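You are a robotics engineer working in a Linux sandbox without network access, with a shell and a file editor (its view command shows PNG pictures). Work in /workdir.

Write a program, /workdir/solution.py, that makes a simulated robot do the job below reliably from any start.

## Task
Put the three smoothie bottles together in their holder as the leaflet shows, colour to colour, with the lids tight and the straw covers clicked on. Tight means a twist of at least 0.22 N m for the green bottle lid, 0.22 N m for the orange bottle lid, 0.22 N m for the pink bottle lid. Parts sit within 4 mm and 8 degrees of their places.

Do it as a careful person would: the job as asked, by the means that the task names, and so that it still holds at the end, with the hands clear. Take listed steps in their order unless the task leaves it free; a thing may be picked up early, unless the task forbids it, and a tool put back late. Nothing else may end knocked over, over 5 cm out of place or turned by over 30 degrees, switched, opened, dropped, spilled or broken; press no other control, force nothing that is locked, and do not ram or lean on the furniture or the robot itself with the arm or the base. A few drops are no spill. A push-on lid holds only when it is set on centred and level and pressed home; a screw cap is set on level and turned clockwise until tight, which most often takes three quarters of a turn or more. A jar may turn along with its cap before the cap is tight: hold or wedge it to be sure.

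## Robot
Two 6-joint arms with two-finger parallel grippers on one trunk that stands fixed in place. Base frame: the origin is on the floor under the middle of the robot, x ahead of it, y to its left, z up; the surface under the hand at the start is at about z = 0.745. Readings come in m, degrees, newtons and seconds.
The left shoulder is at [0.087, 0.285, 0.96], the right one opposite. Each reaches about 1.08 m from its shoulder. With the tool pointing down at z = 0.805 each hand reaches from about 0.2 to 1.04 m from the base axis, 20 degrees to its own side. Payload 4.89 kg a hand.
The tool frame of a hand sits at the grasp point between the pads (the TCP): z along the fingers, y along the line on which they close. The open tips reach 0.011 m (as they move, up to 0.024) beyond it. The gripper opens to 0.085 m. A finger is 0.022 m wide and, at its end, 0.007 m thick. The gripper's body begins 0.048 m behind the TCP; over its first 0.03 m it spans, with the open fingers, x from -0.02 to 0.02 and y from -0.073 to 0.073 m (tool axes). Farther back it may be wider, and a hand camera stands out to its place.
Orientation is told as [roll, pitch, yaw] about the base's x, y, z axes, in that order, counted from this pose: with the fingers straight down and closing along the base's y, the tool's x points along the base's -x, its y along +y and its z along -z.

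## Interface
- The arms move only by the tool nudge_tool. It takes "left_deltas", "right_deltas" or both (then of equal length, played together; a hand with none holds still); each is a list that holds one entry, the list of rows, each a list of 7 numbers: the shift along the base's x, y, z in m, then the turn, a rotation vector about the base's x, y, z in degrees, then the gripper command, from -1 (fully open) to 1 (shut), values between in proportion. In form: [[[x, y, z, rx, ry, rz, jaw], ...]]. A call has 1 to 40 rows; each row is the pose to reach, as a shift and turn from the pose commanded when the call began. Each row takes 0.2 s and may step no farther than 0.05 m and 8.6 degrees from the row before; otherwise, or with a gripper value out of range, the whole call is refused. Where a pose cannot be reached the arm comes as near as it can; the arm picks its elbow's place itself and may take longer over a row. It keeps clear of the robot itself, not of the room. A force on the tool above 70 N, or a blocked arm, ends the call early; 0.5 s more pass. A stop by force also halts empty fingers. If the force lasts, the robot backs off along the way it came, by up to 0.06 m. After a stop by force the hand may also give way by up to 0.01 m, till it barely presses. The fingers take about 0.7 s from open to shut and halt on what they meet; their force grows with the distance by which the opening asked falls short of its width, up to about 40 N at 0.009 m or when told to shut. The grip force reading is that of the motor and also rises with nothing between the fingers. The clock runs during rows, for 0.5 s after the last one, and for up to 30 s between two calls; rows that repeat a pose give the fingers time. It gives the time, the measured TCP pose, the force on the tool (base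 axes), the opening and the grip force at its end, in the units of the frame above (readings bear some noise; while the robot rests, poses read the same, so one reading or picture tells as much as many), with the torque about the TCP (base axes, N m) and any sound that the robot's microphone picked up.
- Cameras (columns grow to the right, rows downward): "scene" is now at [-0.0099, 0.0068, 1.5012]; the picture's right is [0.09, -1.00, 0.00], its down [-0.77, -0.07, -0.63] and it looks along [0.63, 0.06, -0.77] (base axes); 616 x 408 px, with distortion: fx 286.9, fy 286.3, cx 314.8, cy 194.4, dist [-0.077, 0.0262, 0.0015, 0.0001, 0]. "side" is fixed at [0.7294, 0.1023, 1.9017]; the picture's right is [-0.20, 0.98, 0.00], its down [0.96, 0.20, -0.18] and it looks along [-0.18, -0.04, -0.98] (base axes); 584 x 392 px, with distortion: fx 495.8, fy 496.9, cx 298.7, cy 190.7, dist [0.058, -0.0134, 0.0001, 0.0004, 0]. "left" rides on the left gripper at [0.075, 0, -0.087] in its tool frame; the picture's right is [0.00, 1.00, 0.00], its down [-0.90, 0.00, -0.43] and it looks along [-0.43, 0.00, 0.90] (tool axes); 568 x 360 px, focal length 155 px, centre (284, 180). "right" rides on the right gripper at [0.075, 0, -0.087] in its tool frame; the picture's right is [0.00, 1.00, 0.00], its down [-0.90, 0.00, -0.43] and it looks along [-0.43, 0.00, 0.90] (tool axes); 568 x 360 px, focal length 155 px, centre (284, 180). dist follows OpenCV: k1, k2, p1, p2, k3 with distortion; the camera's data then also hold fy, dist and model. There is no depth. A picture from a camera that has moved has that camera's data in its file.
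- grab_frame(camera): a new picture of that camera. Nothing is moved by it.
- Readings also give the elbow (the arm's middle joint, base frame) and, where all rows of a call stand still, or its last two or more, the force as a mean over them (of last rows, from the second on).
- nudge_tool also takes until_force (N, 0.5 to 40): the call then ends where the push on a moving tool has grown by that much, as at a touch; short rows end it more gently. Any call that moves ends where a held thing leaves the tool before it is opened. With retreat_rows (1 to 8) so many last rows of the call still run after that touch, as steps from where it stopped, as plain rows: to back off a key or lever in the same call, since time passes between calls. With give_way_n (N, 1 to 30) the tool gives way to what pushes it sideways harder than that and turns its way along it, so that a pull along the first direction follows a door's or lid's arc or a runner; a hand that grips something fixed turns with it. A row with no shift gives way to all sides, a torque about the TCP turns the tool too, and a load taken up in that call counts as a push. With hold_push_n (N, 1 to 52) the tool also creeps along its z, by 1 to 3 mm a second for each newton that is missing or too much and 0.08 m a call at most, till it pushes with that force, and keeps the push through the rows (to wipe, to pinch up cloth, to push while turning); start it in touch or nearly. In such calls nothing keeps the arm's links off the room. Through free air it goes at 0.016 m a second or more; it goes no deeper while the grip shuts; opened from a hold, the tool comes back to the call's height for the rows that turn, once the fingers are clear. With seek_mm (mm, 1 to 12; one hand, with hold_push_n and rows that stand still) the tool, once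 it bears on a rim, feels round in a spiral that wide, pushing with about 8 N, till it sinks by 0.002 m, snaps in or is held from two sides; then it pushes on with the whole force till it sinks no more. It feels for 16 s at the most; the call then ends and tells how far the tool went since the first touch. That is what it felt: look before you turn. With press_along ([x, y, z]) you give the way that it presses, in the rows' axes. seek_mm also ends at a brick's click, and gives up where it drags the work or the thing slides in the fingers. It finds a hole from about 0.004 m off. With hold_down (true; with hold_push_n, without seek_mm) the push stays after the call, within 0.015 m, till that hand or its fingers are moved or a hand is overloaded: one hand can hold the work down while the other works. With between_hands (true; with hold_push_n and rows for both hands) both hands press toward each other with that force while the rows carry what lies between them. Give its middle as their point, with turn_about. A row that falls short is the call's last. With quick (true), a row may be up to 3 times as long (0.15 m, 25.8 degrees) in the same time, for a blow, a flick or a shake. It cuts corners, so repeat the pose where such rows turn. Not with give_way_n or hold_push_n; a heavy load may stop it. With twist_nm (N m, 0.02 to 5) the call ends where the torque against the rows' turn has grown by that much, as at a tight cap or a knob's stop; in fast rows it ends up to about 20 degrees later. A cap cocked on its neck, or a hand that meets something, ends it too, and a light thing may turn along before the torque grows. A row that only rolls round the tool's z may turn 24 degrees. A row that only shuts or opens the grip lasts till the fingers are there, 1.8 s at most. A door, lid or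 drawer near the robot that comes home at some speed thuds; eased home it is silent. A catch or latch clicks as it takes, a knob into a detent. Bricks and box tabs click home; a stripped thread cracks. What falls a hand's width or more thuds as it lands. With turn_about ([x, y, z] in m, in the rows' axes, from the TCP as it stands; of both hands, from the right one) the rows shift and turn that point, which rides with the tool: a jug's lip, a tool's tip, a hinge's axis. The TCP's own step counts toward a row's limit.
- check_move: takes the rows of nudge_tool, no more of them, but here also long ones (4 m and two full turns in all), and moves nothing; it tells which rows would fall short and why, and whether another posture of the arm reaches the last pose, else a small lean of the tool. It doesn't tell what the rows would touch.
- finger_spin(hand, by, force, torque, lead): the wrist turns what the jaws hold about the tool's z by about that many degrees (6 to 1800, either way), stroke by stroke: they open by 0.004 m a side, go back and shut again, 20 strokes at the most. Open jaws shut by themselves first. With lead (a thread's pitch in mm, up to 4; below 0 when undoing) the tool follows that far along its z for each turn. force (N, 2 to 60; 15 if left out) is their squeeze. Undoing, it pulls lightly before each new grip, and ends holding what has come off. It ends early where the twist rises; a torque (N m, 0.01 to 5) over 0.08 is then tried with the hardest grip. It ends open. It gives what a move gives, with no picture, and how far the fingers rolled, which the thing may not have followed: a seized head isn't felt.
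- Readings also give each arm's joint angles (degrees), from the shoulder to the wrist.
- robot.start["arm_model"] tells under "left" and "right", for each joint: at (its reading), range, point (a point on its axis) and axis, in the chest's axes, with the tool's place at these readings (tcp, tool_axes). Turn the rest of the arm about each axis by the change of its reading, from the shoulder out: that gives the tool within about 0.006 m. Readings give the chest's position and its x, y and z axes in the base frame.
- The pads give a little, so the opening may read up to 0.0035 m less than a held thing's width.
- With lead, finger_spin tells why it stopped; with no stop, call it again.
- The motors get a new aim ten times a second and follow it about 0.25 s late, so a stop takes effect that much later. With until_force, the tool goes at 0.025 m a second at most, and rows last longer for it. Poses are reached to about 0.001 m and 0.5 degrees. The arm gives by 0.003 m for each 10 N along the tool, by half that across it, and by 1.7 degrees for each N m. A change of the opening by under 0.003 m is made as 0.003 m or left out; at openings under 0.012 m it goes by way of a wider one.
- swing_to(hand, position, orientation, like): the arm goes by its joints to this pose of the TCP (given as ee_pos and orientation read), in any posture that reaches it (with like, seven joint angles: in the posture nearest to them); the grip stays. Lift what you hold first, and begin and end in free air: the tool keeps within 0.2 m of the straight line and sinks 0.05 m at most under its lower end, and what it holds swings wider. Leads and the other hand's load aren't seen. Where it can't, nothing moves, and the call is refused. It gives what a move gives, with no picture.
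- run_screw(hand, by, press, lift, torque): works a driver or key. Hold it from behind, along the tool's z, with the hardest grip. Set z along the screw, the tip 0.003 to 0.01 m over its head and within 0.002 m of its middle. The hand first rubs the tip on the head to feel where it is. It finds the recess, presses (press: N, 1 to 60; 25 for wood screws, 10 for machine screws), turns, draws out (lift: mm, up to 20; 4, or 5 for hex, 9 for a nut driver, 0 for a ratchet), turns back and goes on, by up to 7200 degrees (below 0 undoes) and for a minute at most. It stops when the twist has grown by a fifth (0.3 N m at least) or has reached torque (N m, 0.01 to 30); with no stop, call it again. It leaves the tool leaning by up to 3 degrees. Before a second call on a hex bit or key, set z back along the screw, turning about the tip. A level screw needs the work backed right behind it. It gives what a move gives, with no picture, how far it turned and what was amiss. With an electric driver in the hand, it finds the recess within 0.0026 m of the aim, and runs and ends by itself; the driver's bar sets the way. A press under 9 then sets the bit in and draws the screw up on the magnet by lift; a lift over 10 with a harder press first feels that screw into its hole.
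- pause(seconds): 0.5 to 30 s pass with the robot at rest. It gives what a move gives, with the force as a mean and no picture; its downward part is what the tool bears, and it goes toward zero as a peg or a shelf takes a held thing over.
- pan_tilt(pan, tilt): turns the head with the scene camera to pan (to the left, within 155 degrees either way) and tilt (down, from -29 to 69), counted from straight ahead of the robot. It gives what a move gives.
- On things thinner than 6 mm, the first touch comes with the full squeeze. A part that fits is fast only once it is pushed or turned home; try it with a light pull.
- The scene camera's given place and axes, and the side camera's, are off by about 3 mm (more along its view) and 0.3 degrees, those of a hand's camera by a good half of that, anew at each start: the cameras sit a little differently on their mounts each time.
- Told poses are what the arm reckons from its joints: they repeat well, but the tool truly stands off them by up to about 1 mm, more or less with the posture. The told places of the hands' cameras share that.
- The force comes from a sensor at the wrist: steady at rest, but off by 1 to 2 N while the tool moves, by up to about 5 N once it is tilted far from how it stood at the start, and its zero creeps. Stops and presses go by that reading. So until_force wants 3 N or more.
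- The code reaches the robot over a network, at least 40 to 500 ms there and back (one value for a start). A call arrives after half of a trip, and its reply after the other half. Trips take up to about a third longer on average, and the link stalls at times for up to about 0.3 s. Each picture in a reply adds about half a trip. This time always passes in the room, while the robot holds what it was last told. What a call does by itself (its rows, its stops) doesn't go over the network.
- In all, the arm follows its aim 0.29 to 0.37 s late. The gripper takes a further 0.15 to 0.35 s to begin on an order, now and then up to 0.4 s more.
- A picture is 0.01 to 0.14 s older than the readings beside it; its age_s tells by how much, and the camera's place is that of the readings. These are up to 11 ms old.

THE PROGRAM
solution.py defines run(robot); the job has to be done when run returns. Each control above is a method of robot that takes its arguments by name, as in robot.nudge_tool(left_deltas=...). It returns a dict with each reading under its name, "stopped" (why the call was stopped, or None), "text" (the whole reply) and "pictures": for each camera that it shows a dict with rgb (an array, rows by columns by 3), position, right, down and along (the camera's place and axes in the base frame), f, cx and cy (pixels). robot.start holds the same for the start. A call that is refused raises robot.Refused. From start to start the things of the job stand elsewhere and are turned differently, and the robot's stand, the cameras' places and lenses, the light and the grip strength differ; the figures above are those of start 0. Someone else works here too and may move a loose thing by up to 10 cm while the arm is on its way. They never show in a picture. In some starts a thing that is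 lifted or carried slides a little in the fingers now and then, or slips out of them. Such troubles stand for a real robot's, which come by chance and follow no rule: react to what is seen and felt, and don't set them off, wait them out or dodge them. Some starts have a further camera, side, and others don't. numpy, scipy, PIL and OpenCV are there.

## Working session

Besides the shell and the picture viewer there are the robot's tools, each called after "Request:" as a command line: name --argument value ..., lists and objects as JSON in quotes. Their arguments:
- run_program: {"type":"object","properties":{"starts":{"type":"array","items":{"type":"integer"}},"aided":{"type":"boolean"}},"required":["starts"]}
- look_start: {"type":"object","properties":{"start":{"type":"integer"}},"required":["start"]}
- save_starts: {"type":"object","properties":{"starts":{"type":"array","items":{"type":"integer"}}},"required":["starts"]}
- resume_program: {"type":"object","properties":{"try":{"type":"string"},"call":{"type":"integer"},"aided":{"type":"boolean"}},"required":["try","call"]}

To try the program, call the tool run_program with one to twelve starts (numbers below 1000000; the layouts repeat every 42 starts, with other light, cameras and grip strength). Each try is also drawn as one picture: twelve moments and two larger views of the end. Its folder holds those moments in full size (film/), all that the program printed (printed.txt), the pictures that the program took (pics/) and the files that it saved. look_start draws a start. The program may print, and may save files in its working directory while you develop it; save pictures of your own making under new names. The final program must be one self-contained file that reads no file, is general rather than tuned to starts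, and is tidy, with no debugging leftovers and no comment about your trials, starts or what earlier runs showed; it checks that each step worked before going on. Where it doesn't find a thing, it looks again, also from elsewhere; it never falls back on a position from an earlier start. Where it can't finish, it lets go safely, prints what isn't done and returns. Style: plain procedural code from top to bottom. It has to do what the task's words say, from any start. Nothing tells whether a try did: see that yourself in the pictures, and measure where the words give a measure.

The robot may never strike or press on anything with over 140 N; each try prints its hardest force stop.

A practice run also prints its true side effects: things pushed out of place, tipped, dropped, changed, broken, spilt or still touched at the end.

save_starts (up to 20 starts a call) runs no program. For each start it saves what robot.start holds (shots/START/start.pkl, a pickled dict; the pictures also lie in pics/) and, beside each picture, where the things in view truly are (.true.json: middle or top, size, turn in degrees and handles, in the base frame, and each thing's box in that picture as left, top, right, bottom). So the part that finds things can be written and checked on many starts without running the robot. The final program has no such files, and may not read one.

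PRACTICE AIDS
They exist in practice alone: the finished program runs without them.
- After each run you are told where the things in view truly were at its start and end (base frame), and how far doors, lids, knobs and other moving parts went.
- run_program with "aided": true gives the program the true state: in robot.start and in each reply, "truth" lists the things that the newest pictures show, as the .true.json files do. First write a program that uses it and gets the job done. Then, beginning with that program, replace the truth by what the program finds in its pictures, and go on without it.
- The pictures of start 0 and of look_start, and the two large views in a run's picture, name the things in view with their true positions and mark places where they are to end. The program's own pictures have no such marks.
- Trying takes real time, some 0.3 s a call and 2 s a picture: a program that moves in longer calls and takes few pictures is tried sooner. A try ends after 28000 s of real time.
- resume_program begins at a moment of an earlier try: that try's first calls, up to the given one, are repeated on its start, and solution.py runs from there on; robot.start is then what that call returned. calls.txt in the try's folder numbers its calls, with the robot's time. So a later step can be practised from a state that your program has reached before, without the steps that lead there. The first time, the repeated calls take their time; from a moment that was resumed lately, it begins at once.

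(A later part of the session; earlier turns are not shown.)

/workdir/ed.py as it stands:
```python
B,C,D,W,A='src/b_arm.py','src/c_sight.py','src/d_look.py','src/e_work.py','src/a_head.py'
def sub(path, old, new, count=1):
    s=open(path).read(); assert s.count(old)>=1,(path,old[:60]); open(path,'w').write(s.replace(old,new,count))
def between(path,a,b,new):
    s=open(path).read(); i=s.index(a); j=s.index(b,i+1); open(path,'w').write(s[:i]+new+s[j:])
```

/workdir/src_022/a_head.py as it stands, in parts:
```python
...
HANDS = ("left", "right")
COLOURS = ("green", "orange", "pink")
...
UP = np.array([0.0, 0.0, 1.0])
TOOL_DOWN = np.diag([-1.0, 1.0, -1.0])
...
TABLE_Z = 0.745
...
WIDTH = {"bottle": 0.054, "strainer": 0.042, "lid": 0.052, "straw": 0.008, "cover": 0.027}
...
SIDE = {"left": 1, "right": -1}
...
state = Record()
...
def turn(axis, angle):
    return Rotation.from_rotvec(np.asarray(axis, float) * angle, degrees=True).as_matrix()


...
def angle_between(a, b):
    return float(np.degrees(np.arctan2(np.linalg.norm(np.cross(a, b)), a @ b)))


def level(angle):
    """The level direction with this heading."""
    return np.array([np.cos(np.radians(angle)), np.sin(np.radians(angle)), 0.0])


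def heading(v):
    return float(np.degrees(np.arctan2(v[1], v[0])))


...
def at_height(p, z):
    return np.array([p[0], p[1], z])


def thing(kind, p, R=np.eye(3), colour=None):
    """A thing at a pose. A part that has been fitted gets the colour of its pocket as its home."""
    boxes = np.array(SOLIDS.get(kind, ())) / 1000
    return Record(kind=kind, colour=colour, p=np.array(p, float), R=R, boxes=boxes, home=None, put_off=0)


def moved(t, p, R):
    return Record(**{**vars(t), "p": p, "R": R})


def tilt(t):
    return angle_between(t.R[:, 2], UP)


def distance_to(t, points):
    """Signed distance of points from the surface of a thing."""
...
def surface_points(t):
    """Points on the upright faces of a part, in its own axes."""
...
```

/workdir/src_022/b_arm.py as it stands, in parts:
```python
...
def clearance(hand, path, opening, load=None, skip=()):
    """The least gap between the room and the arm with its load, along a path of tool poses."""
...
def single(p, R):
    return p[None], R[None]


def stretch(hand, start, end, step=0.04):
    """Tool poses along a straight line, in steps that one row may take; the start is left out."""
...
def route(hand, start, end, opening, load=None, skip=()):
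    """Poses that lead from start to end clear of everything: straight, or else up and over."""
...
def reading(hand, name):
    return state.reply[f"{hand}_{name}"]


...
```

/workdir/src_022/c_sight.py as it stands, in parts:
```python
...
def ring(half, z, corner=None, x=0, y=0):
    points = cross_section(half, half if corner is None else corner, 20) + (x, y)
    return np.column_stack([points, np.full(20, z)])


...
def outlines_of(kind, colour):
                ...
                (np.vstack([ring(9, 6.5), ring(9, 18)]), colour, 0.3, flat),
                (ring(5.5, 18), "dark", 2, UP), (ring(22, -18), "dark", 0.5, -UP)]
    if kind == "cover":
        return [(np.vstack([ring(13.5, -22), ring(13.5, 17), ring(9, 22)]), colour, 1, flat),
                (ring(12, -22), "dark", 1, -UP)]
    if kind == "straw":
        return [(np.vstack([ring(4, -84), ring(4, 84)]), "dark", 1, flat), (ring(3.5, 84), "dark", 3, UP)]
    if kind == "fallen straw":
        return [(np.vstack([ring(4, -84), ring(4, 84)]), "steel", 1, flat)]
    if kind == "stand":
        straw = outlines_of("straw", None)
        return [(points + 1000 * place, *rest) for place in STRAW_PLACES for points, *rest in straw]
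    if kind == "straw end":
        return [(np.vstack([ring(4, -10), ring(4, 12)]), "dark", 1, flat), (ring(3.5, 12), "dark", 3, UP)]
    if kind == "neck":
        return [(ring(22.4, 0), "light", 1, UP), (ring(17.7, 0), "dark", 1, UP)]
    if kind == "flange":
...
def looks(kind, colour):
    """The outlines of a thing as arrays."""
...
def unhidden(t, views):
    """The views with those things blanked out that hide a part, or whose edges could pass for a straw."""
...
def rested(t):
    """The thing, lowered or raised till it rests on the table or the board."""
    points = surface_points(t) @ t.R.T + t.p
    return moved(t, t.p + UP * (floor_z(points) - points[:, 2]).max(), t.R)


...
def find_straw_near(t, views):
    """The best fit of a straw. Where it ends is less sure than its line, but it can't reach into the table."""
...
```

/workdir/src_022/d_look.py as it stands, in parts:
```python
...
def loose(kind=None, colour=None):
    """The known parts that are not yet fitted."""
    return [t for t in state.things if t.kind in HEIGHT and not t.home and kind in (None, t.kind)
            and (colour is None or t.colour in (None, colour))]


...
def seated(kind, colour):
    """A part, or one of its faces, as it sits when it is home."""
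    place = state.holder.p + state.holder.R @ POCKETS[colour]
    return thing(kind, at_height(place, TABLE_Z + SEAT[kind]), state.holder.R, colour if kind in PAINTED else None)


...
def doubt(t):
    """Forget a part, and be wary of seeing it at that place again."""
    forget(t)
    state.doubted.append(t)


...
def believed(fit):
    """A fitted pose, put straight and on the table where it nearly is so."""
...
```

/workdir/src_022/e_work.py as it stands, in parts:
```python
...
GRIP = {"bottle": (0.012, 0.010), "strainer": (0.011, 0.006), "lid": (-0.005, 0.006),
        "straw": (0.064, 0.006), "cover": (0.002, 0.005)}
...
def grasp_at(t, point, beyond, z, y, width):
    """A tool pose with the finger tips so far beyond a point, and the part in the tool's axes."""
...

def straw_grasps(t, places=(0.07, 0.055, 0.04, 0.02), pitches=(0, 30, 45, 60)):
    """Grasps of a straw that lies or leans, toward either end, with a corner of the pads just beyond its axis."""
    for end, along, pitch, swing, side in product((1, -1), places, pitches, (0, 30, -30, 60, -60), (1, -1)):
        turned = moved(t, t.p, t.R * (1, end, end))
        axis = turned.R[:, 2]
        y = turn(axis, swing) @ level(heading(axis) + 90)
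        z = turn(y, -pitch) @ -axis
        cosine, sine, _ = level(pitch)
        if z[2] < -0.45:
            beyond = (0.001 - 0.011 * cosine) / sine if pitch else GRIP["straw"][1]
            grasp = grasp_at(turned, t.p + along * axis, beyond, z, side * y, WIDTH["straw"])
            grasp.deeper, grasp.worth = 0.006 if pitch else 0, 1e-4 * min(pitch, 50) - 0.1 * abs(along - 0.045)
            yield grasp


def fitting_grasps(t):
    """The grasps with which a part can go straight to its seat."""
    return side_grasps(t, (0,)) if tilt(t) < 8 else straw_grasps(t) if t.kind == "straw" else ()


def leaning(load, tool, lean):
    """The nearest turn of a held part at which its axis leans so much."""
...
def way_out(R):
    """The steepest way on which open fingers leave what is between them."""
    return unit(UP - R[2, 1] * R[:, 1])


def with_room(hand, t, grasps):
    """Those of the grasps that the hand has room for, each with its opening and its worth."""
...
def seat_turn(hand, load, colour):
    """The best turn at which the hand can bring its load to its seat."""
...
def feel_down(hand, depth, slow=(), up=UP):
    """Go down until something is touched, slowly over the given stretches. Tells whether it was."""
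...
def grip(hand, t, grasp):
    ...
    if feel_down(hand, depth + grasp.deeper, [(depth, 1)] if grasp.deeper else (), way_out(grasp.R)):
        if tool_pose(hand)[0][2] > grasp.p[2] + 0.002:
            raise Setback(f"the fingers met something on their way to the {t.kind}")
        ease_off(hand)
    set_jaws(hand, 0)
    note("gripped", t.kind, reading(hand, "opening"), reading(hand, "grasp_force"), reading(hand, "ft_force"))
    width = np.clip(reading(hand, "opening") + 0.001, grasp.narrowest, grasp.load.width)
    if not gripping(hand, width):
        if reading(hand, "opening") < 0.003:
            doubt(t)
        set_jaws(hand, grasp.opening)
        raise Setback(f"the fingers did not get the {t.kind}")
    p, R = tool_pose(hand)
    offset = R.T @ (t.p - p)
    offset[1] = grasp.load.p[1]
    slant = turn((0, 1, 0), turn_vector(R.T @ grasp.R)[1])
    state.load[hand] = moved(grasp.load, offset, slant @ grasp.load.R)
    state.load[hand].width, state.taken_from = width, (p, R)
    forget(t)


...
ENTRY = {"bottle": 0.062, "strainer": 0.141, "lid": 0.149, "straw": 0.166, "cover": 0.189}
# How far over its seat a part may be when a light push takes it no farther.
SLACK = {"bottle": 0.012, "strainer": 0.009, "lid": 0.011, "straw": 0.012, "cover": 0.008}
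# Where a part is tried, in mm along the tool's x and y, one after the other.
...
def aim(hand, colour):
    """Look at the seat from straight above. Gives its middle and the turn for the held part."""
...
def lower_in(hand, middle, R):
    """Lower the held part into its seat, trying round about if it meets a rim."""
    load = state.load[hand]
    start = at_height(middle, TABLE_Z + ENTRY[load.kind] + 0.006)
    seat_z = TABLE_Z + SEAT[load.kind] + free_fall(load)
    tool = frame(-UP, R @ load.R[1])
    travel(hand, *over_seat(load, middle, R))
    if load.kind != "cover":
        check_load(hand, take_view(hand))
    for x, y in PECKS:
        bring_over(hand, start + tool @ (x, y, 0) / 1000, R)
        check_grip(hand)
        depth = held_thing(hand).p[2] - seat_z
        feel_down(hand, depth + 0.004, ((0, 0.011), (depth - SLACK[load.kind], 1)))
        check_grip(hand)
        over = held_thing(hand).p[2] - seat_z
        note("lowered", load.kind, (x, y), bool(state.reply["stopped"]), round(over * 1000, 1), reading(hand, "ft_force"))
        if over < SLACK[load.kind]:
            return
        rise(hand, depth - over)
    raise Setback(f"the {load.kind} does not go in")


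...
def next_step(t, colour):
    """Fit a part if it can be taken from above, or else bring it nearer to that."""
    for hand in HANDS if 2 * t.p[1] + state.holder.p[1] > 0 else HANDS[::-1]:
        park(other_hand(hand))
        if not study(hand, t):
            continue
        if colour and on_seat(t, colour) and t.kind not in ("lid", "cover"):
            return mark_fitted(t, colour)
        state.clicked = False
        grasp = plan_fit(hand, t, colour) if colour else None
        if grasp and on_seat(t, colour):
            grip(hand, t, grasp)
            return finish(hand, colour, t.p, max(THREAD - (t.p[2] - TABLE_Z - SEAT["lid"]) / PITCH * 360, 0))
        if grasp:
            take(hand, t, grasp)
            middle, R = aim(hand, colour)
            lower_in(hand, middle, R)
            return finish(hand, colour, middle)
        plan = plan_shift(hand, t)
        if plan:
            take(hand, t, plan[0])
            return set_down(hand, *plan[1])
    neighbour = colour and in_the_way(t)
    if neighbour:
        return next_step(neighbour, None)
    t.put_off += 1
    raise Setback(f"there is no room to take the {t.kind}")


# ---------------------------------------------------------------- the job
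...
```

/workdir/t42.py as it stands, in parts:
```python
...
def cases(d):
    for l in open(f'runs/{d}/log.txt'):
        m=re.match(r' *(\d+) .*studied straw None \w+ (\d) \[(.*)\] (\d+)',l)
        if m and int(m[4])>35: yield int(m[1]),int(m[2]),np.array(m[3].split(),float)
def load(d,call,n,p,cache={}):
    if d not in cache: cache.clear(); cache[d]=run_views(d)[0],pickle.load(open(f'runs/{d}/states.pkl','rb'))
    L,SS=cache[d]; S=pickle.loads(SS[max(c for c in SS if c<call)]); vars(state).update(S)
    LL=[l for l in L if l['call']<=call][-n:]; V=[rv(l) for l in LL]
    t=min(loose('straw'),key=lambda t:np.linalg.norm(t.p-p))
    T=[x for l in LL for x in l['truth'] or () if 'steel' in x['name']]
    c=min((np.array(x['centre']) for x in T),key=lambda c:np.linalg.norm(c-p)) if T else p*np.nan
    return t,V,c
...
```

View /workdir/v/a.png

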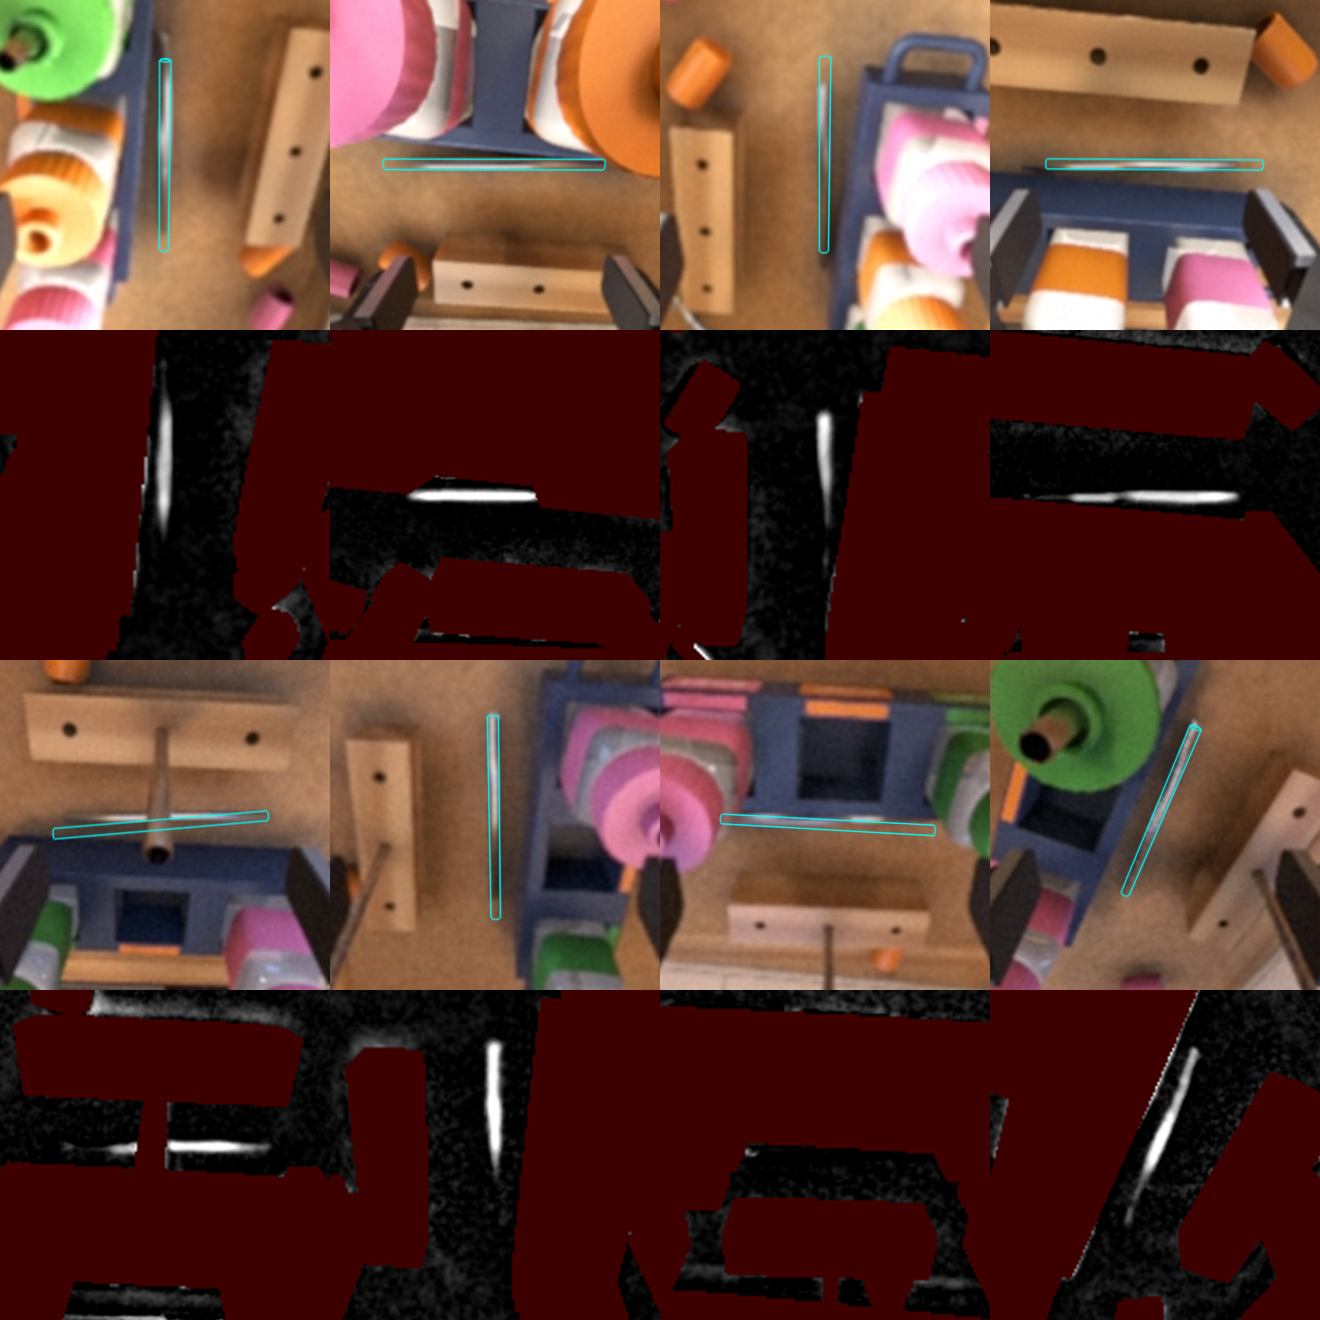

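```bash
cd /workdir; cat > t43.py <<'E'
# benchmark of lying/leaning straw studies against truth
__name__='x'; exec(open('/workdir/t42.py').read())
import glob,os
CASES=[]
for f in sorted(glob.glob('runs/02[13]_*/log.txt')):
    d=f.split('/')[1]
    for call,n,p in list(cases(d))[:4]:
        t,V,c=load(d,call,n,p)
        if np.linalg.norm(c-p)<.04: CASES.append((d,call,t,[*unhidden(t,V)],c,dict(vars(state))))
print(len(CASES))
base=outlines_of; flat=np.zeros(3)
def variant(n,shades):
    global outlines_of
    L=168/n
    outlines_of=lambda k,c:[(np.vstack([ring(4,z),ring(4,z+L)]),s,w,flat) for z in np.arange(-84,83,L) for s,w in shades] if k=='fallen straw' else base(k,c)
    looks.cache_clear()
for n,sh in eval(sys.argv[1]):
    variant(n,sh); E=[]; S=[]; t0=time.time()
    for d,call,t,U,c,st in CASES:
        vars(state).update(st); f=believed(find_straw_near(t,U)); e=(f.p-c)@f.R*1000; E.append((np.hypot(*e[:2]),abs(e[2]))); S.append(f.share)
    E=np.array(E); print(n,sh,'side',np.percentile(E[:,0],[50,90,100]).round(1),'axial',np.percentile(E[:,1],[50,75,90,100]).round(1),'share',np.percentile(S,[0,10,50]).round(2),'%.0fs'%(time.time()-t0),[(x[0][9:],x[1],*e.round().tolist()) for x,e in zip(CASES,E) if e[0]>3 or e[1]>10][:6],flush=True)
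E
timeout 550 python t43.py "[(1,[('steel',1)]),(3,[('steel',1)]),(4,[('steel',1)]),(6,[('steel',1)]),(4,[('steel',1),('streak',.5)]),(4,[('steel',1),('dark',.5)])]"
```

```text
Traceback (most recent call last):
  File "/workdir/t43.py", line 8, in <module>
    t,V,c=load(d,call,n,p)
          ~~~~^^^^^^^^^^^^
  File "<string>", line 16, in load
ValueError: min() iterable argument is empty
```

```bash
cd /workdir; sed -i "s/t=min(loose('straw'),key/t=min(loose('straw') or [thing('straw',p+1)],key/" t42.py; sed -i "s/if np.linalg.norm(c-p)<.04:/if np.linalg.norm(c-p)<.04 and np.linalg.norm(t.p-p)<.1:/" t43.py; timeout 570 python t43.py "[(1,[('steel',1)]),(3,[('steel',1)]),(4,[('steel',1)]),(6,[('steel',1)]),(4,[('steel',1),('streak',.5)]),(4,[('steel',1),('dark',.5)])]"
```

```text
39
1 [('steel', 1)] side [ 0.7  2.4 16.9] axial [  8.8  17.6  20.2 136.5] share [0.01 0.43 0.6 ] 3s [('84', 575, 2.0, 22.0), ('86', 908, 17.0, 137.0), ('87', 897, 4.0, 2.0), ('87', 940, 2.0, 20.0), ('88', 794, 0.0, 10.0), ('88', 838, 1.0, 19.0)]
3 [('steel', 1)] side [ 0.5  2.  28.8] axial [  3.1   6.1  10.3 155.7] share [0.01 0.35 0.51] 5s [('86', 908, 29.0, 156.0), ('90', 660, 1.0, 21.0), ('114', 559, 0.0, 38.0), ('114', 568, 0.0, 29.0)]
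4 [('steel', 1)] side [ 0.6  2.  23.6] axial [  1.6   5.    9.2 162. ] share [0.01 0.34 0.48] 6s [('85', 844, 4.0, 7.0), ('86', 908, 24.0, 162.0), ('114', 559, 0.0, 28.0), ('118', 526, 1.0, 15.0)]
6 [('steel', 1)] side [ 0.5  2.  21.9] axial [  1.1   2.8  13.5 158.9] share [0.01 0.32 0.45] 8s [('85', 844, 4.0, 10.0), ('86', 908, 22.0, 159.0), ('90', 660, 1.0, 14.0), ('114', 559, 0.0, 21.0), ('114', 568, 0.0, 31.0), ('118', 535, 2.0, 13.0)]
4 [('steel', 1), ('streak', 0.5)] side [0.8 1.6 3.5] axial [ 1.6  4.4  7.9 59. ] share [0.12 0.2  0.29] 10s [('85', 844, 4.0, 7.0), ('112', 617, 0.0, 11.0), ('112', 626, 1.0, 59.0), ('114', 568, 1.0, 39.0), ('118', 526, 1.0, 14.0)]
4 [('steel', 1), ('dark', 0.5)] side [1.  2.5 9.5] axial [ 1.6  4.9 30.6 74.7] share [0.04 0.15 0.23] 10s [('88', 794, 0.0, 15.0), ('112', 617, 1.0, 29.0), ('112', 626, 9.0, 58.0), ('114', 559, 2.0, 39.0), ('114', 568, 3.0, 75.0), ('118', 526, 2.0, 16.0)]
```

```bash
cd /workdir; python - <<'E'
exec(open('/workdir/ed.py').read())
sub(C,'''        return [(np.vstack([ring(4, -84), ring(4, 84)]), "steel", 1, flat)]''','''        return [(np.vstack([ring(4, z), ring(4, z + 42)]), "steel", 1, flat) for z in (-84, -42, 0, 42)]''')
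E
cat > t44.py <<'E'
# why no room: t44.py run call
import os; os.environ['OMP_NUM_THREADS']='1'
import sys,pickle,collections
for n in ('a_head','b_arm','c_sight','d_look','e_work'): exec(compile(open(f'/workdir/src/{n}.py').read(),n,'exec'))
for a in sys.argv[1:]:
    d,call=a.split(':'); SS=pickle.load(open(f'runs/{d}/states.pkl','rb')); vars(state).update(pickle.loads(SS[min(c for c in SS if c>=int(call))]))
    t=[t for t in loose('straw') if tilt(t)>30][0]; print(a,(t.p-state.holder.p).round(3),round(heading(t.R[:,2])),[(o.kind,(o.p-state.holder.p).round(2)[:2].tolist()) for o in loose()])
    for h in HANDS:
        state.aim={k:(np.array([.42,SIDE[k]*.52,1.1]),TOOL_DOWN) for k in HANDS}
        G=list(straw_grasps(t)); R=sorted(with_room(h,t,G),key=lambda g:-g.worth)
        best=sorted(G,key=lambda g:-clearance(h,single(g.p,g.R),.008,skip=[t]))[:3]
        print(' ',h,len(G),len(R),''.join('r' if not route(h,state.aim[h],(g.hover,g.R),g.opening) else 's' if seat_turn(h,g.load,'pink') is None else '+' for g in R[:10]),[(round(1000*clearance(h,single(g.p,g.R),.008,skip=[t]),1),round(angle_between(g.R[:,2],-UP)),round(1000*clearance(h,stretch(h,(g.p+.07*way_out(g.R),g.R),(g.p,g.R),.01),.016,skip=[t]),1)) for g in best])
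E
python t44.py 023_start118:535 023_start115:603 023_start115:700 023_start114:660
```

```text
023_start118:535 [ 0.093 -0.012 -0.021] -103 [('cover', [-0.01, -0.32]), ('cover', [0.15, -0.2]), ('cover', [0.07, 0.02]), ('straw', [0.09, -0.01])]
  left 112 0  [(np.float64(-2.4), 52, np.float64(-4.3)), (np.float64(-2.4), 52, np.float64(-4.3)), (np.float64(-2.4), 41, np.float64(-4.3))]
  right 112 0  [(np.float64(-2.4), 52, np.float64(-4.3)), (np.float64(-2.4), 52, np.float64(-4.3)), (np.float64(-2.4), 41, np.float64(-4.3))]
023_start115:603 [ 0.086 -0.006 -0.021] -110 [('straw', [0.15, -0.05]), ('cover', [0.05, -0.38]), ('cover', [0.23, -0.27]), ('cover', [0.11, -0.01]), ('straw', [0.09, -0.01])]
  left 112 0  [(np.float64(-2.4), 52, -1000.0), (np.float64(-2.4), 52, -1000.0), (np.float64(-2.4), 41, -1000.0)]
  right 112 0  [(np.float64(-2.4), 41, np.float64(-4.3)), (np.float64(-2.4), 41, np.float64(-4.3)), (np.float64(-2.4), 41, np.float64(-4.3))]
023_start115:700 [ 0.083 -0.015 -0.021] 69 [('cover', [0.05, -0.38]), ('cover', [0.23, -0.27]), ('cover', [0.11, 0.0]), ('straw', [0.08, -0.01])]
  left 112 0  [(np.float64(-2.4), 52, -1000.0), (np.float64(-2.4), 52, -1000.0), (np.float64(-2.4), 52, np.float64(-4.3))]
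  right 112 0  [(np.float64(-2.4), 52, np.float64(-4.3)), (np.float64(-2.4), 52, np.float64(-5.0)), (np.float64(-2.4), 52, -1000.0)]
023_start114:660 [ 0.063 -0.031 -0.021] 95 [('cover', [-0.03, -0.41]), ('cover', [0.12, -0.22]), ('cover', [0.13, -0.11]), ('straw', [0.06, -0.03])]
  left 112 0  [(np.float64(3.0), 45, np.float64(2.1)), (np.float64(1.7), 30, np.float64(-1.9)), (np.float64(1.7), 30, np.float64(-1.9))]
  right 112 0  [(np.float64(3.0), 45, np.float64(2.1)), (np.float64(1.7), 30, np.float64(-1.9)), (np.float64(1.7), 30, np.float64(-1.9))]
```

```bash
cd /workdir; cat > t45.py <<'E'
# which straw grasps have room in the gap, for a wide family
import os; os.environ['OMP_NUM_THREADS']='1'
import sys,pickle,collections,time
for n in ('a_head','b_arm','c_sight','d_look','e_work'): exec(compile(open(f'/workdir/src/{n}.py').read(),n,'exec'))
def family(t):
    for end,along,pitch,swing,skew,side in product((1,-1),(.07,.055,.04,.02,0),(20,30,45,60,75,90,105,120),(0,12,-12),(0,15,-15,30,-30),(1,-1)):
        point=t.p+along*end*t.R[:,2]; R=turn(UP,skew)@(t.R*(1,end,end)); axis=R[:,2]; turned=moved(t,point-along*axis,R)
        y=turn(axis,swing)@level(heading(axis)+90); z=turn(y,-pitch)@-axis; c,s,_=level(pitch)
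        g=grasp_at(turned,point,(0.001-0.011*abs(c))/s,z,side*y,.008); g.key=(along,pitch,abs(swing),abs(skew)); yield g
rng=np.random.default_rng(int(sys.argv[1])); out=[]
for n in range(int(sys.argv[2])):
    H=np.array([rng.choice([.41,.46,.51,.56,.61]),rng.choice([-.08,-.03,.02,.07,.12]),0])
    state.aim={h:(np.array([.42,SIDE[h]*.52,1.1]),TOOL_DOWN) for h in HANDS}; state.caution=.025
    state.holder=thing('holder',H+[0,0,.782]); state.board=thing('board',H+[.045,0,.751]); state.stand=thing('stand',H+[.145,0,.7795])
    state.things=[thing("robot",(0,0,0)),state.holder,state.board,state.stand,thing('leaflet',H+[.35,0,.8775])]+[seated(k,c) for k in('bottle','lid') for c in COLOURS]+[seated('straw',c) for c in COLOURS[:2]]
    while True:
        o=rested(thing('straw',H+(rng.uniform(.04,.125),rng.uniform(-.05,.05),0),turn(UP,rng.uniform(0,360))@turn((0,1,0),90)))
        P=surface_points(o)@o.R.T+o.p
        if min(distance_to(b,P).min() for b in state.things if b is not state.board)>-.001: break
    state.things.append(o)
    keys={g.key for h in HANDS for g in with_room(h,o,family(o))}
    out.append(((o.p-H)[:2].round(3),round(heading(o.R[:,2])%180-90),keys))
pickle.dump(out,open(f'/tmp/g{sys.argv[1]}.pkl','wb'))
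E
timeout 560 python t45.py 1 40 & timeout 560 python t45.py 2 40; wait; python - <<'E'
import pickle
O=pickle.load(open('/tmp/g1.pkl','rb'))+pickle.load(open('/tmp/g2.pkl','rb'))
def n(f): return sum(any(f(*k) for k in o[2]) for o in O)
print(len(O),'all',n(lambda a,p,w,s:1))
print('now',n(lambda a,p,w,s:30<=p and w==0 and s==0))
print('+p20',n(lambda a,p,w,s:w==0 and s==0))
print('+swing',n(lambda a,p,w,s:30<=p and s==0))
print('+skew15',n(lambda a,p,w,s:30<=p and w==0 and s<=15))
print('+skew30',n(lambda a,p,w,s:30<=p and w==0))
print('+both15',n(lambda a,p,w,s:30<=p and s<=15))
print('+both30',n(lambda a,p,w,s:30<=p))
print('+p20 skew15',n(lambda a,p,w,s:w==0 and s<=15))
print('both15, along<=.055',n(lambda a,p,w,s:30<=p and s<=15 and a<.06))
print([(o[0].tolist(),o[1]) for o in O if not o[2]])
E
```

```text
80 all 75
now 46
+p20 46
+swing 46
+skew15 69
+skew30 75
+both15 69
+both30 75
+p20 skew15 69
both15, along<=.055 36
[([0.062, 0.025], 11), ([0.048, 0.01], 4), ([0.075, 0.021], 21), ([0.077, -0.035], -20), ([0.088, 0.003], 21)]
```

```bash
cd /workdir; python - <<'E'
exec(open('/workdir/ed.py').read())
between(W,"def straw_grasps(t,","def fitting_grasps",'''def straw_grasps(t, places=(0.07, 0.055, 0.04, 0.02), pitches=(0, 30, 45, 60)):
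    """Grasps of a straw toward either end, with a corner of the pads just beyond its axis.

    One that leans may be taken from any side. One that lies may be taken askew, as the fingers will turn it.
    """
    turns = [(0, a / 2) if abs(t.R[2, 2]) < 0.1 else (a, 0) for a in (0, 30, -30, 60, -60)]
    for end, along, pitch, (swing, skew), side in product((1, -1), places, pitches, turns, (1, -1)):
        R = turn(UP, skew) @ (t.R * (1, end, end))
        axis, point = R[:, 2], t.p + end * along * t.R[:, 2]
        y = turn(axis, swing) @ level(heading(axis) + 90)
        z = turn(y, -pitch) @ -axis
        cosine, sine, _ = level(pitch)
        if z[2] < -0.45:
            beyond = (0.001 - 0.011 * cosine) / sine if pitch else GRIP["straw"][1]
            grasp = grasp_at(moved(t, point - along * axis, R), point, beyond, z, side * y, WIDTH["straw"])
            grasp.deeper = 0.006 if pitch else 0
            grasp.worth = 1e-4 * (min(pitch, 50) - abs(skew)) - 0.1 * abs(along - 0.045) - 0.002 * (along > 0.06)
            yield grasp


''')
sub(W,"    offset = R.T @ (t.p - p)\n","    offset = R.T @ (grasp.p + grasp.R @ grasp.load.p - p)\n")
sub(W,'''        if reading(hand, "opening") < 0.003:
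            doubt(t)
''','''        t.put_off += 1
        if t.put_off > 1:
            doubt(t)
''')
sub(W,'''"lid": 0.011, "straw": 0.012, "cover": 0.008}''','''"lid": 0.011, "straw": 0.025, "cover": 0.008}''')
sub(W,'''    start = at_height(middle, TABLE_Z + ENTRY[load.kind] + 0.006)
''','''    margin = 0.025 if load.kind == "straw" else 0.006
    start = at_height(middle, TABLE_Z + ENTRY[load.kind] + margin)
''')
sub(W,"feel_down(hand, depth + 0.004, ((0, 0.011), (depth","feel_down(hand, depth + 0.004, ((0, margin + 0.005), (depth")
E
f() { grep -v "holder \|press\|> adv\|LOST" runs/023_start$1/log.txt | awk -v a=$2 -v b=$3 '$2>=a && $2<=b' | cut -c1-165; }; f 116 1030 1500 | grep -v "before grasp"; echo; f 122 1200 1730 | grep -v "before grasp\|lowered straw (.*-"
```

```text
 556 1031.2 RELEASE lid [0.565 0.039 0.95 ] 0
 557 1031.2   text ['heard: thud']
 558 1033.8 SETBACK advance lid orange the right arm was stopped on its way | None
 585 1076.9 at seat lid 4 [ 1.3 -1.4 -2.8] 5.5 0.09
 585 1076.9 SETBACK advance lid orange a lid is not to be found | None
 611 1135.7 at seat lid 4 [ 1.  -1.4 -2.9] 4.8 0.09
 611 1135.7 found strainer None [ 0.889 -0.566  0.768] 150 0.26 candidates
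 611 1135.7 found lid orange [0.599 0.04  0.777] 154 0.39 candidates
 619 1154.6 studied lid orange left 4 [0.6006 0.04   0.777 ] 149 0.42 dz -3.7
 628 1174.2 studied lid orange right 4 [0.5999 0.0398 0.777 ] 148 0.46 dz -2.3
 637 1194.7 studied straw None left 4 [0.6568 0.0206 0.841 ] 0 0.59 dz -1.4
 642 1203.6 gripped straw 0.0076 28.7 [-0.2, -0.4, -1.4]
 645 1205.0   text ['heard: thud', 'stopped in row 20 (left hand): the held thing left the tool; the commanded pose is now the measured one']
 645 1209.5 SETBACK advance lid orange the left arm was stopped on its way | stopped in row 20 (left hand): the held thing left the tool; the commanded pose is now t
 662 1230.7 found straw None [0.591 0.367 0.767] 90 0.51 candidates
 671 1257.0 studied lid orange left 4 [0.6006 0.0405 0.777 ] 148 0.45 dz -3.9
 680 1277.8 studied lid orange right 4 [0.5968 0.0365 0.7854] 29 0.44 dz 5.6
 689 1298.2 studied straw None left 4 [0.658  0.0741 0.841 ] 0 0.6 dz -2.1
 694 1307.0 gripped straw 0.0 19.3 [-2.4, -0.9, -1.5]
 695 1308.5 SETBACK advance lid orange the fingers did not get the straw | None
 703 1321.9 studied lid orange left 4 [0.6    0.0167 0.7913] 8 0.22 dz 0.0
 703 1321.9 SETBACK advance lid orange the lid is not where it was | None
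 721 1350.1 gone lid pink [ 0.577 -0.197  0.775] 0.08
 721 1350.1 found lid pink [ 0.557 -0.231  0.775] 0 0.8 candidates
 729 1369.0 at seat lid 4 [ 0.6 -0.2 -0.3] 2.3 0.09
 729 1369.0 found straw None [0.639 0.038 0.841] 3 0.68 candidates
 729 1369.0 found lid orange [ 0.671 -0.119  0.761] 129 0.44 candidates
 730 1369.0   text ['stops so far: 1, the hardest at 87 N', 'stopped in row 9 (right hand): the force on the tool passed its limit at 87 N (the readings are from aft
 730 1384.5 SETBACK advance lid orange the right arm was stopped on its way | stopped in row 9 (right hand): the force on the tool passed its limit at 87 N (the read
 731 1384.5   text ['stops so far: 1, the hardest at 87 N']
 732 1388.2   text ['stops so far: 1, the hardest at 87 N']
 733 1393.3   text ['stops so far: 1, the hardest at 87 N']
 735 1394.7   text ['stops so far: 1, the hardest at 87 N']
 737 1396.9   text ['stops so far: 1, the hardest at 87 N']
 739 1399.6   text ['stops so far: 1, the hardest at 87 N']
 741 1401.6   text ['stops so far: 1, the hardest at 87 N']
 742 1404.5   text ['stops so far: 1, the hardest at 87 N']
 744 1407.0   text ['stops so far: 1, the hardest at 87 N']
 746 1409.0   text ['stops so far: 1, the hardest at 87 N']
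 748 1411.5   text ['stops so far: 1, the hardest at 87 N']
 750 1413.5   text ['stops so far: 1, the hardest at 87 N']
 752 1417.0   text ['stops so far: 1, the hardest at 87 N']
 754 1421.7   text ['stops so far: 2, the hardest at 95 N', 'stopped in row 16 (right hand): the force on the tool passed its limit at 95 N (the readings are from af
 754 1425.7 SETBACK advance lid orange the right arm was stopped on its way | stopped in row 16 (right hand): the force on the tool passed its limit at 95 N (the rea
 755 1425.7   text ['stops so far: 2, the hardest at 95 N']
 756 1429.2   text ['stops so far: 2, the hardest at 95 N']
 758 1431.1   text ['stops so far: 2, the hardest at 95 N']
 760 1433.1   text ['stops so far: 2, the hardest at 95 N']
 762 1435.6   text ['stops so far: 2, the hardest at 95 N']
 764 1437.6   text ['stops so far: 2, the hardest at 95 N']
 765 1440.9   text ['stops so far: 2, the hardest at 95 N']
 767 1442.9   text ['stops so far: 2, the hardest at 95 N']
 769 1445.1   text ['stops so far: 2, the hardest at 95 N']
 771 1447.8   text ['stops so far: 2, the hardest at 95 N']
 772 1449.8 gone cover green [ 0.515 -0.405  0.761] 0.0
 772 1449.8 gone cover orange [ 0.687 -0.085  0.771] 0.0
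 772 1449.8 gone lid pink [ 0.571 -0.237  0.775] 0.01
 772 1449.8 gone lid orange [ 0.678 -0.122  0.758] 0.0
 772 1449.8 found cover green [ 0.5   -0.458  0.759] 91 0.7 candidates
 772 1449.8 found cover orange [ 0.629 -0.165  0.771] 91 0.64 candidates
 772 1449.8 found lid pink [ 0.515 -0.272  0.775] 0 0.79 candidates
 772 1449.8 found lid orange [ 0.566 -0.034  0.777] 144 0.45 candidates
 773 1449.8   text ['stops so far: 2, the hardest at 95 N']
 775 1463.2   text ['stops so far: 2, the hardest at 95 N']
 777 1468.3   text ['stops so far: 2, the hardest at 95 N']
 779 1471.7   text ['stops so far: 2, the hardest at 95 N']
 779 1475.2 SETBACK advance lid orange the right arm fell short of a pose | None
 780 1475.2   text ['stops so far: 2, the hardest at 95 N']
 780 1479.4 SETBACK advance straw green the right arm fell short of a pose | None
 781 1479.4   text ['stops so far: 2, the hardest at 95 N']
 782 1480.7   text ['stops so far: 2, the hardest at 95 N']
 784 1484.4   text ['stops so far: 2, the hardest at 95 N']
 786 1487.8   text ['stops so far: 2, the hardest at 95 N']
 788 1491.3   text ['stops so far: 2, the hardest at 95 N']
 789 1494.8 studied straw None left 4 [0.6483 0.0394 0.841 ] 6 0.08 dz 1.4
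 789 1494.8 found straw None [ 0.624 -0.008  0.841] 0 0.66 candidates
 789 1494.8 SETBACK advance straw green the straw is not where it was | None
 790 1494.8   text ['stops so far: 2, the hardest at 95 N']

 610 1202.7 studied straw None right 4 [ 0.6232 -0.105   0.761 ] 90 0.68 dz 1.3
 615 1215.2 gripped straw 0.0076 35.5 [-0.8, 1.0, 2.7]
 619 1223.5 aim straw [0.462  0.0727 0.8925] 0.46 [-0.4  0.6  0. ] -0.1
 627 1240.5 at seat straw end 1 [ 4.1 -1.2  0. ] 0.0 0.71
 635 1256.3 studied straw None right 4 [ 0.6186 -0.0663  0.986 ] 24 0.05 dz 0.0
 635 1256.3 found straw None [0.609 0.018 0.841] 0 0.35 candidates
 635 1256.3 SETBACK advance straw pink the straw is not where it was | None
 644 1279.6 studied straw None left 4 [0.6059 0.0136 0.841 ] 0 0.21 dz 3.1
 644 1279.6 found straw None [ 0.669 -0.013  0.934] 13 0.45 candidates
 644 1279.6 SETBACK advance straw pink the straw is not where it was | None
 653 1299.0 studied straw None left 4 [0.6749 0.0061 0.8599] 12 0.11 dz 0.0
 653 1299.0 found straw None [0.629 0.027 0.889] 17 0.36 candidates
 653 1299.0 SETBACK advance straw pink the straw is not where it was | None
 661 1316.8 studied straw None left 4 [0.6439 0.0257 0.8276] 17 0.12 dz -7.0
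 661 1316.8 found straw None [0.489 0.23  0.761] 90 0.65 candidates
 661 1316.8 SETBACK advance straw pink the straw is not where it was | None
 668 1335.3 studied straw None left 3 [0.4691 0.2568 0.761 ] 90 0.62 dz 3.4
 673 1345.3 gripped straw 0.008 35.2 [-0.6, 0.4, 2.1]
 677 1353.1 aim straw [ 0.462  -0.012   0.8925] 0.3 [1.2 1.3 0. ] -0.7
 748 1441.2 SETBACK advance straw pink the straw does not go in | None
 750 1452.1 set down 0.5
 761 1470.7 studied straw None left 4 [0.4784 0.2442 0.761 ] 90 0.69 dz 0.8
 766 1481.0 gripped straw 0.008 36.3 [0.2, 1.0, 2.1]
 770 1487.4 aim straw [ 0.4602 -0.0116  0.8925] 0.72 [1.8 3.  0. ] 0.5
 778 1504.7 at seat straw end 1 [-0.9 -1.6  0. ] 0.0 0.75
 787 1523.0 studied cover green right 4 [ 0.3769 -0.2868  0.771 ] 91 0.94 dz 1.2
 793 1537.6 gripped cover 0.0268 35.6 [1.2, 0.4, -0.5]
 796 1543.5 RELEASE cover [ 0.417 -0.272  0.802] 20
 798 1546.5 SETBACK advance cover green the right arm was stopped on its way | None
 799 1546.5   text ['stopped in row 4 (right hand): the held thing left the tool; the commanded pose is now the measured one']
 826 1596.1 at seat cover 4 [  5.2   4.8 -11.6] 16.7 0.19
 826 1596.1 found cover green [ 0.408 -0.276  0.779] 0 0.85 candidates
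 835 1615.0 studied cover green right 4 [ 0.4082 -0.2762  0.779 ] 0 0.92 dz 0.8
 840 1623.4 gripped cover 0.026 35.7 [-0.6, 0.9, 0.6]
 844 1631.6 in hand cover 0.9 0.4 0.92
 844 1631.6 aim cover [0.4672 0.1561 0.8925] 0.63 [ 2.9 -0.9  0. ] 0.2
 847 1637.7 lowered cover (0, 0) True 11.4 [-1.0, 0.6, 0.8]
 850 1643.1 lowered cover (1.5, 0) True 11.4 [-0.4, 0.1, 0.6]
 853 1648.6 lowered cover (-1.5, 0) True 11.3 [-1.1, 0.3, 0.4]
 856 1654.3 lowered cover (0, 1.4) True 7.8 [-0.6, 0.4, 0.9]
 870 1678.8 at seat cover 4 [ 9.4 -0.   4.1] 6.5 0.4
 870 1678.8 SETBACK advance cover green the cover does not sit in its place | None
 879 1699.4 studied cover green left 4 [0.4715 0.1581 0.9239] 0 0.56 dz 0.0
 884 1708.6 gripped cover 0.0264 35.8 [0.2, 0.5, 1.1]
 888 1716.4 in hand cover 3.7 5.1 0.48
 888 1716.4 aim cover [0.4639 0.158  0.8925] 0.07 [-0.7  0.2  0. ] -0.2
 894 1723.3 in hand cover 3.9 26.8 0.35
 894 1723.3 SETBACK advance cover green the cover has slid in the fingers | None
 896 1728.3 set down 1.7
```

```bash
cd /workdir && ls && wc -l src/*.py
```

```text
base0.py
build.py
col.py
ds.py
ed.py
lg.py
mkresume.py
mont.py
pics
rect.py
runs
shots
solution.py
solution_015.py
solution_018.py
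solution_022.py
src
src_011
src_012
src_015
src_017
src_018
src_022
start0
sv.py
t1.py
t10.py
t11.py
t12.py
t13.py
t14.py
t15.py
t16.py
t17.py
t18.py
t19.py
t2.py
t20.py
t21.py
t22.py
t23.py
t24.py
t25.py
t26.py
t27.py
t28.py
t29.py
t3.py
t30.py
t31.py
t32.py
t33.py
t34.py
t35.py
t36.py
t37.py
t38.py
t39.py
t4.py
t40.py
t41.py
t42.py
t43.py
t44.py
t45.py
t5.py
t6.py
t6d.py
t7.py
t8.py
t9.py
t_ik.py
tab.py
v
   158 src/a_head.py
   300 src/b_arm.py
   376 src/c_sight.py
   262 src/d_look.py
    70 src/dev_collect.py
    31 src/dev_log.py
    22 src/dev_reach.py
    16 src/dev_release.py
     8 src/dev_resume.py
    21 src/dev_straws.py
     1 src/dev_x.py
   744 src/e_work.py
  2009 total
```

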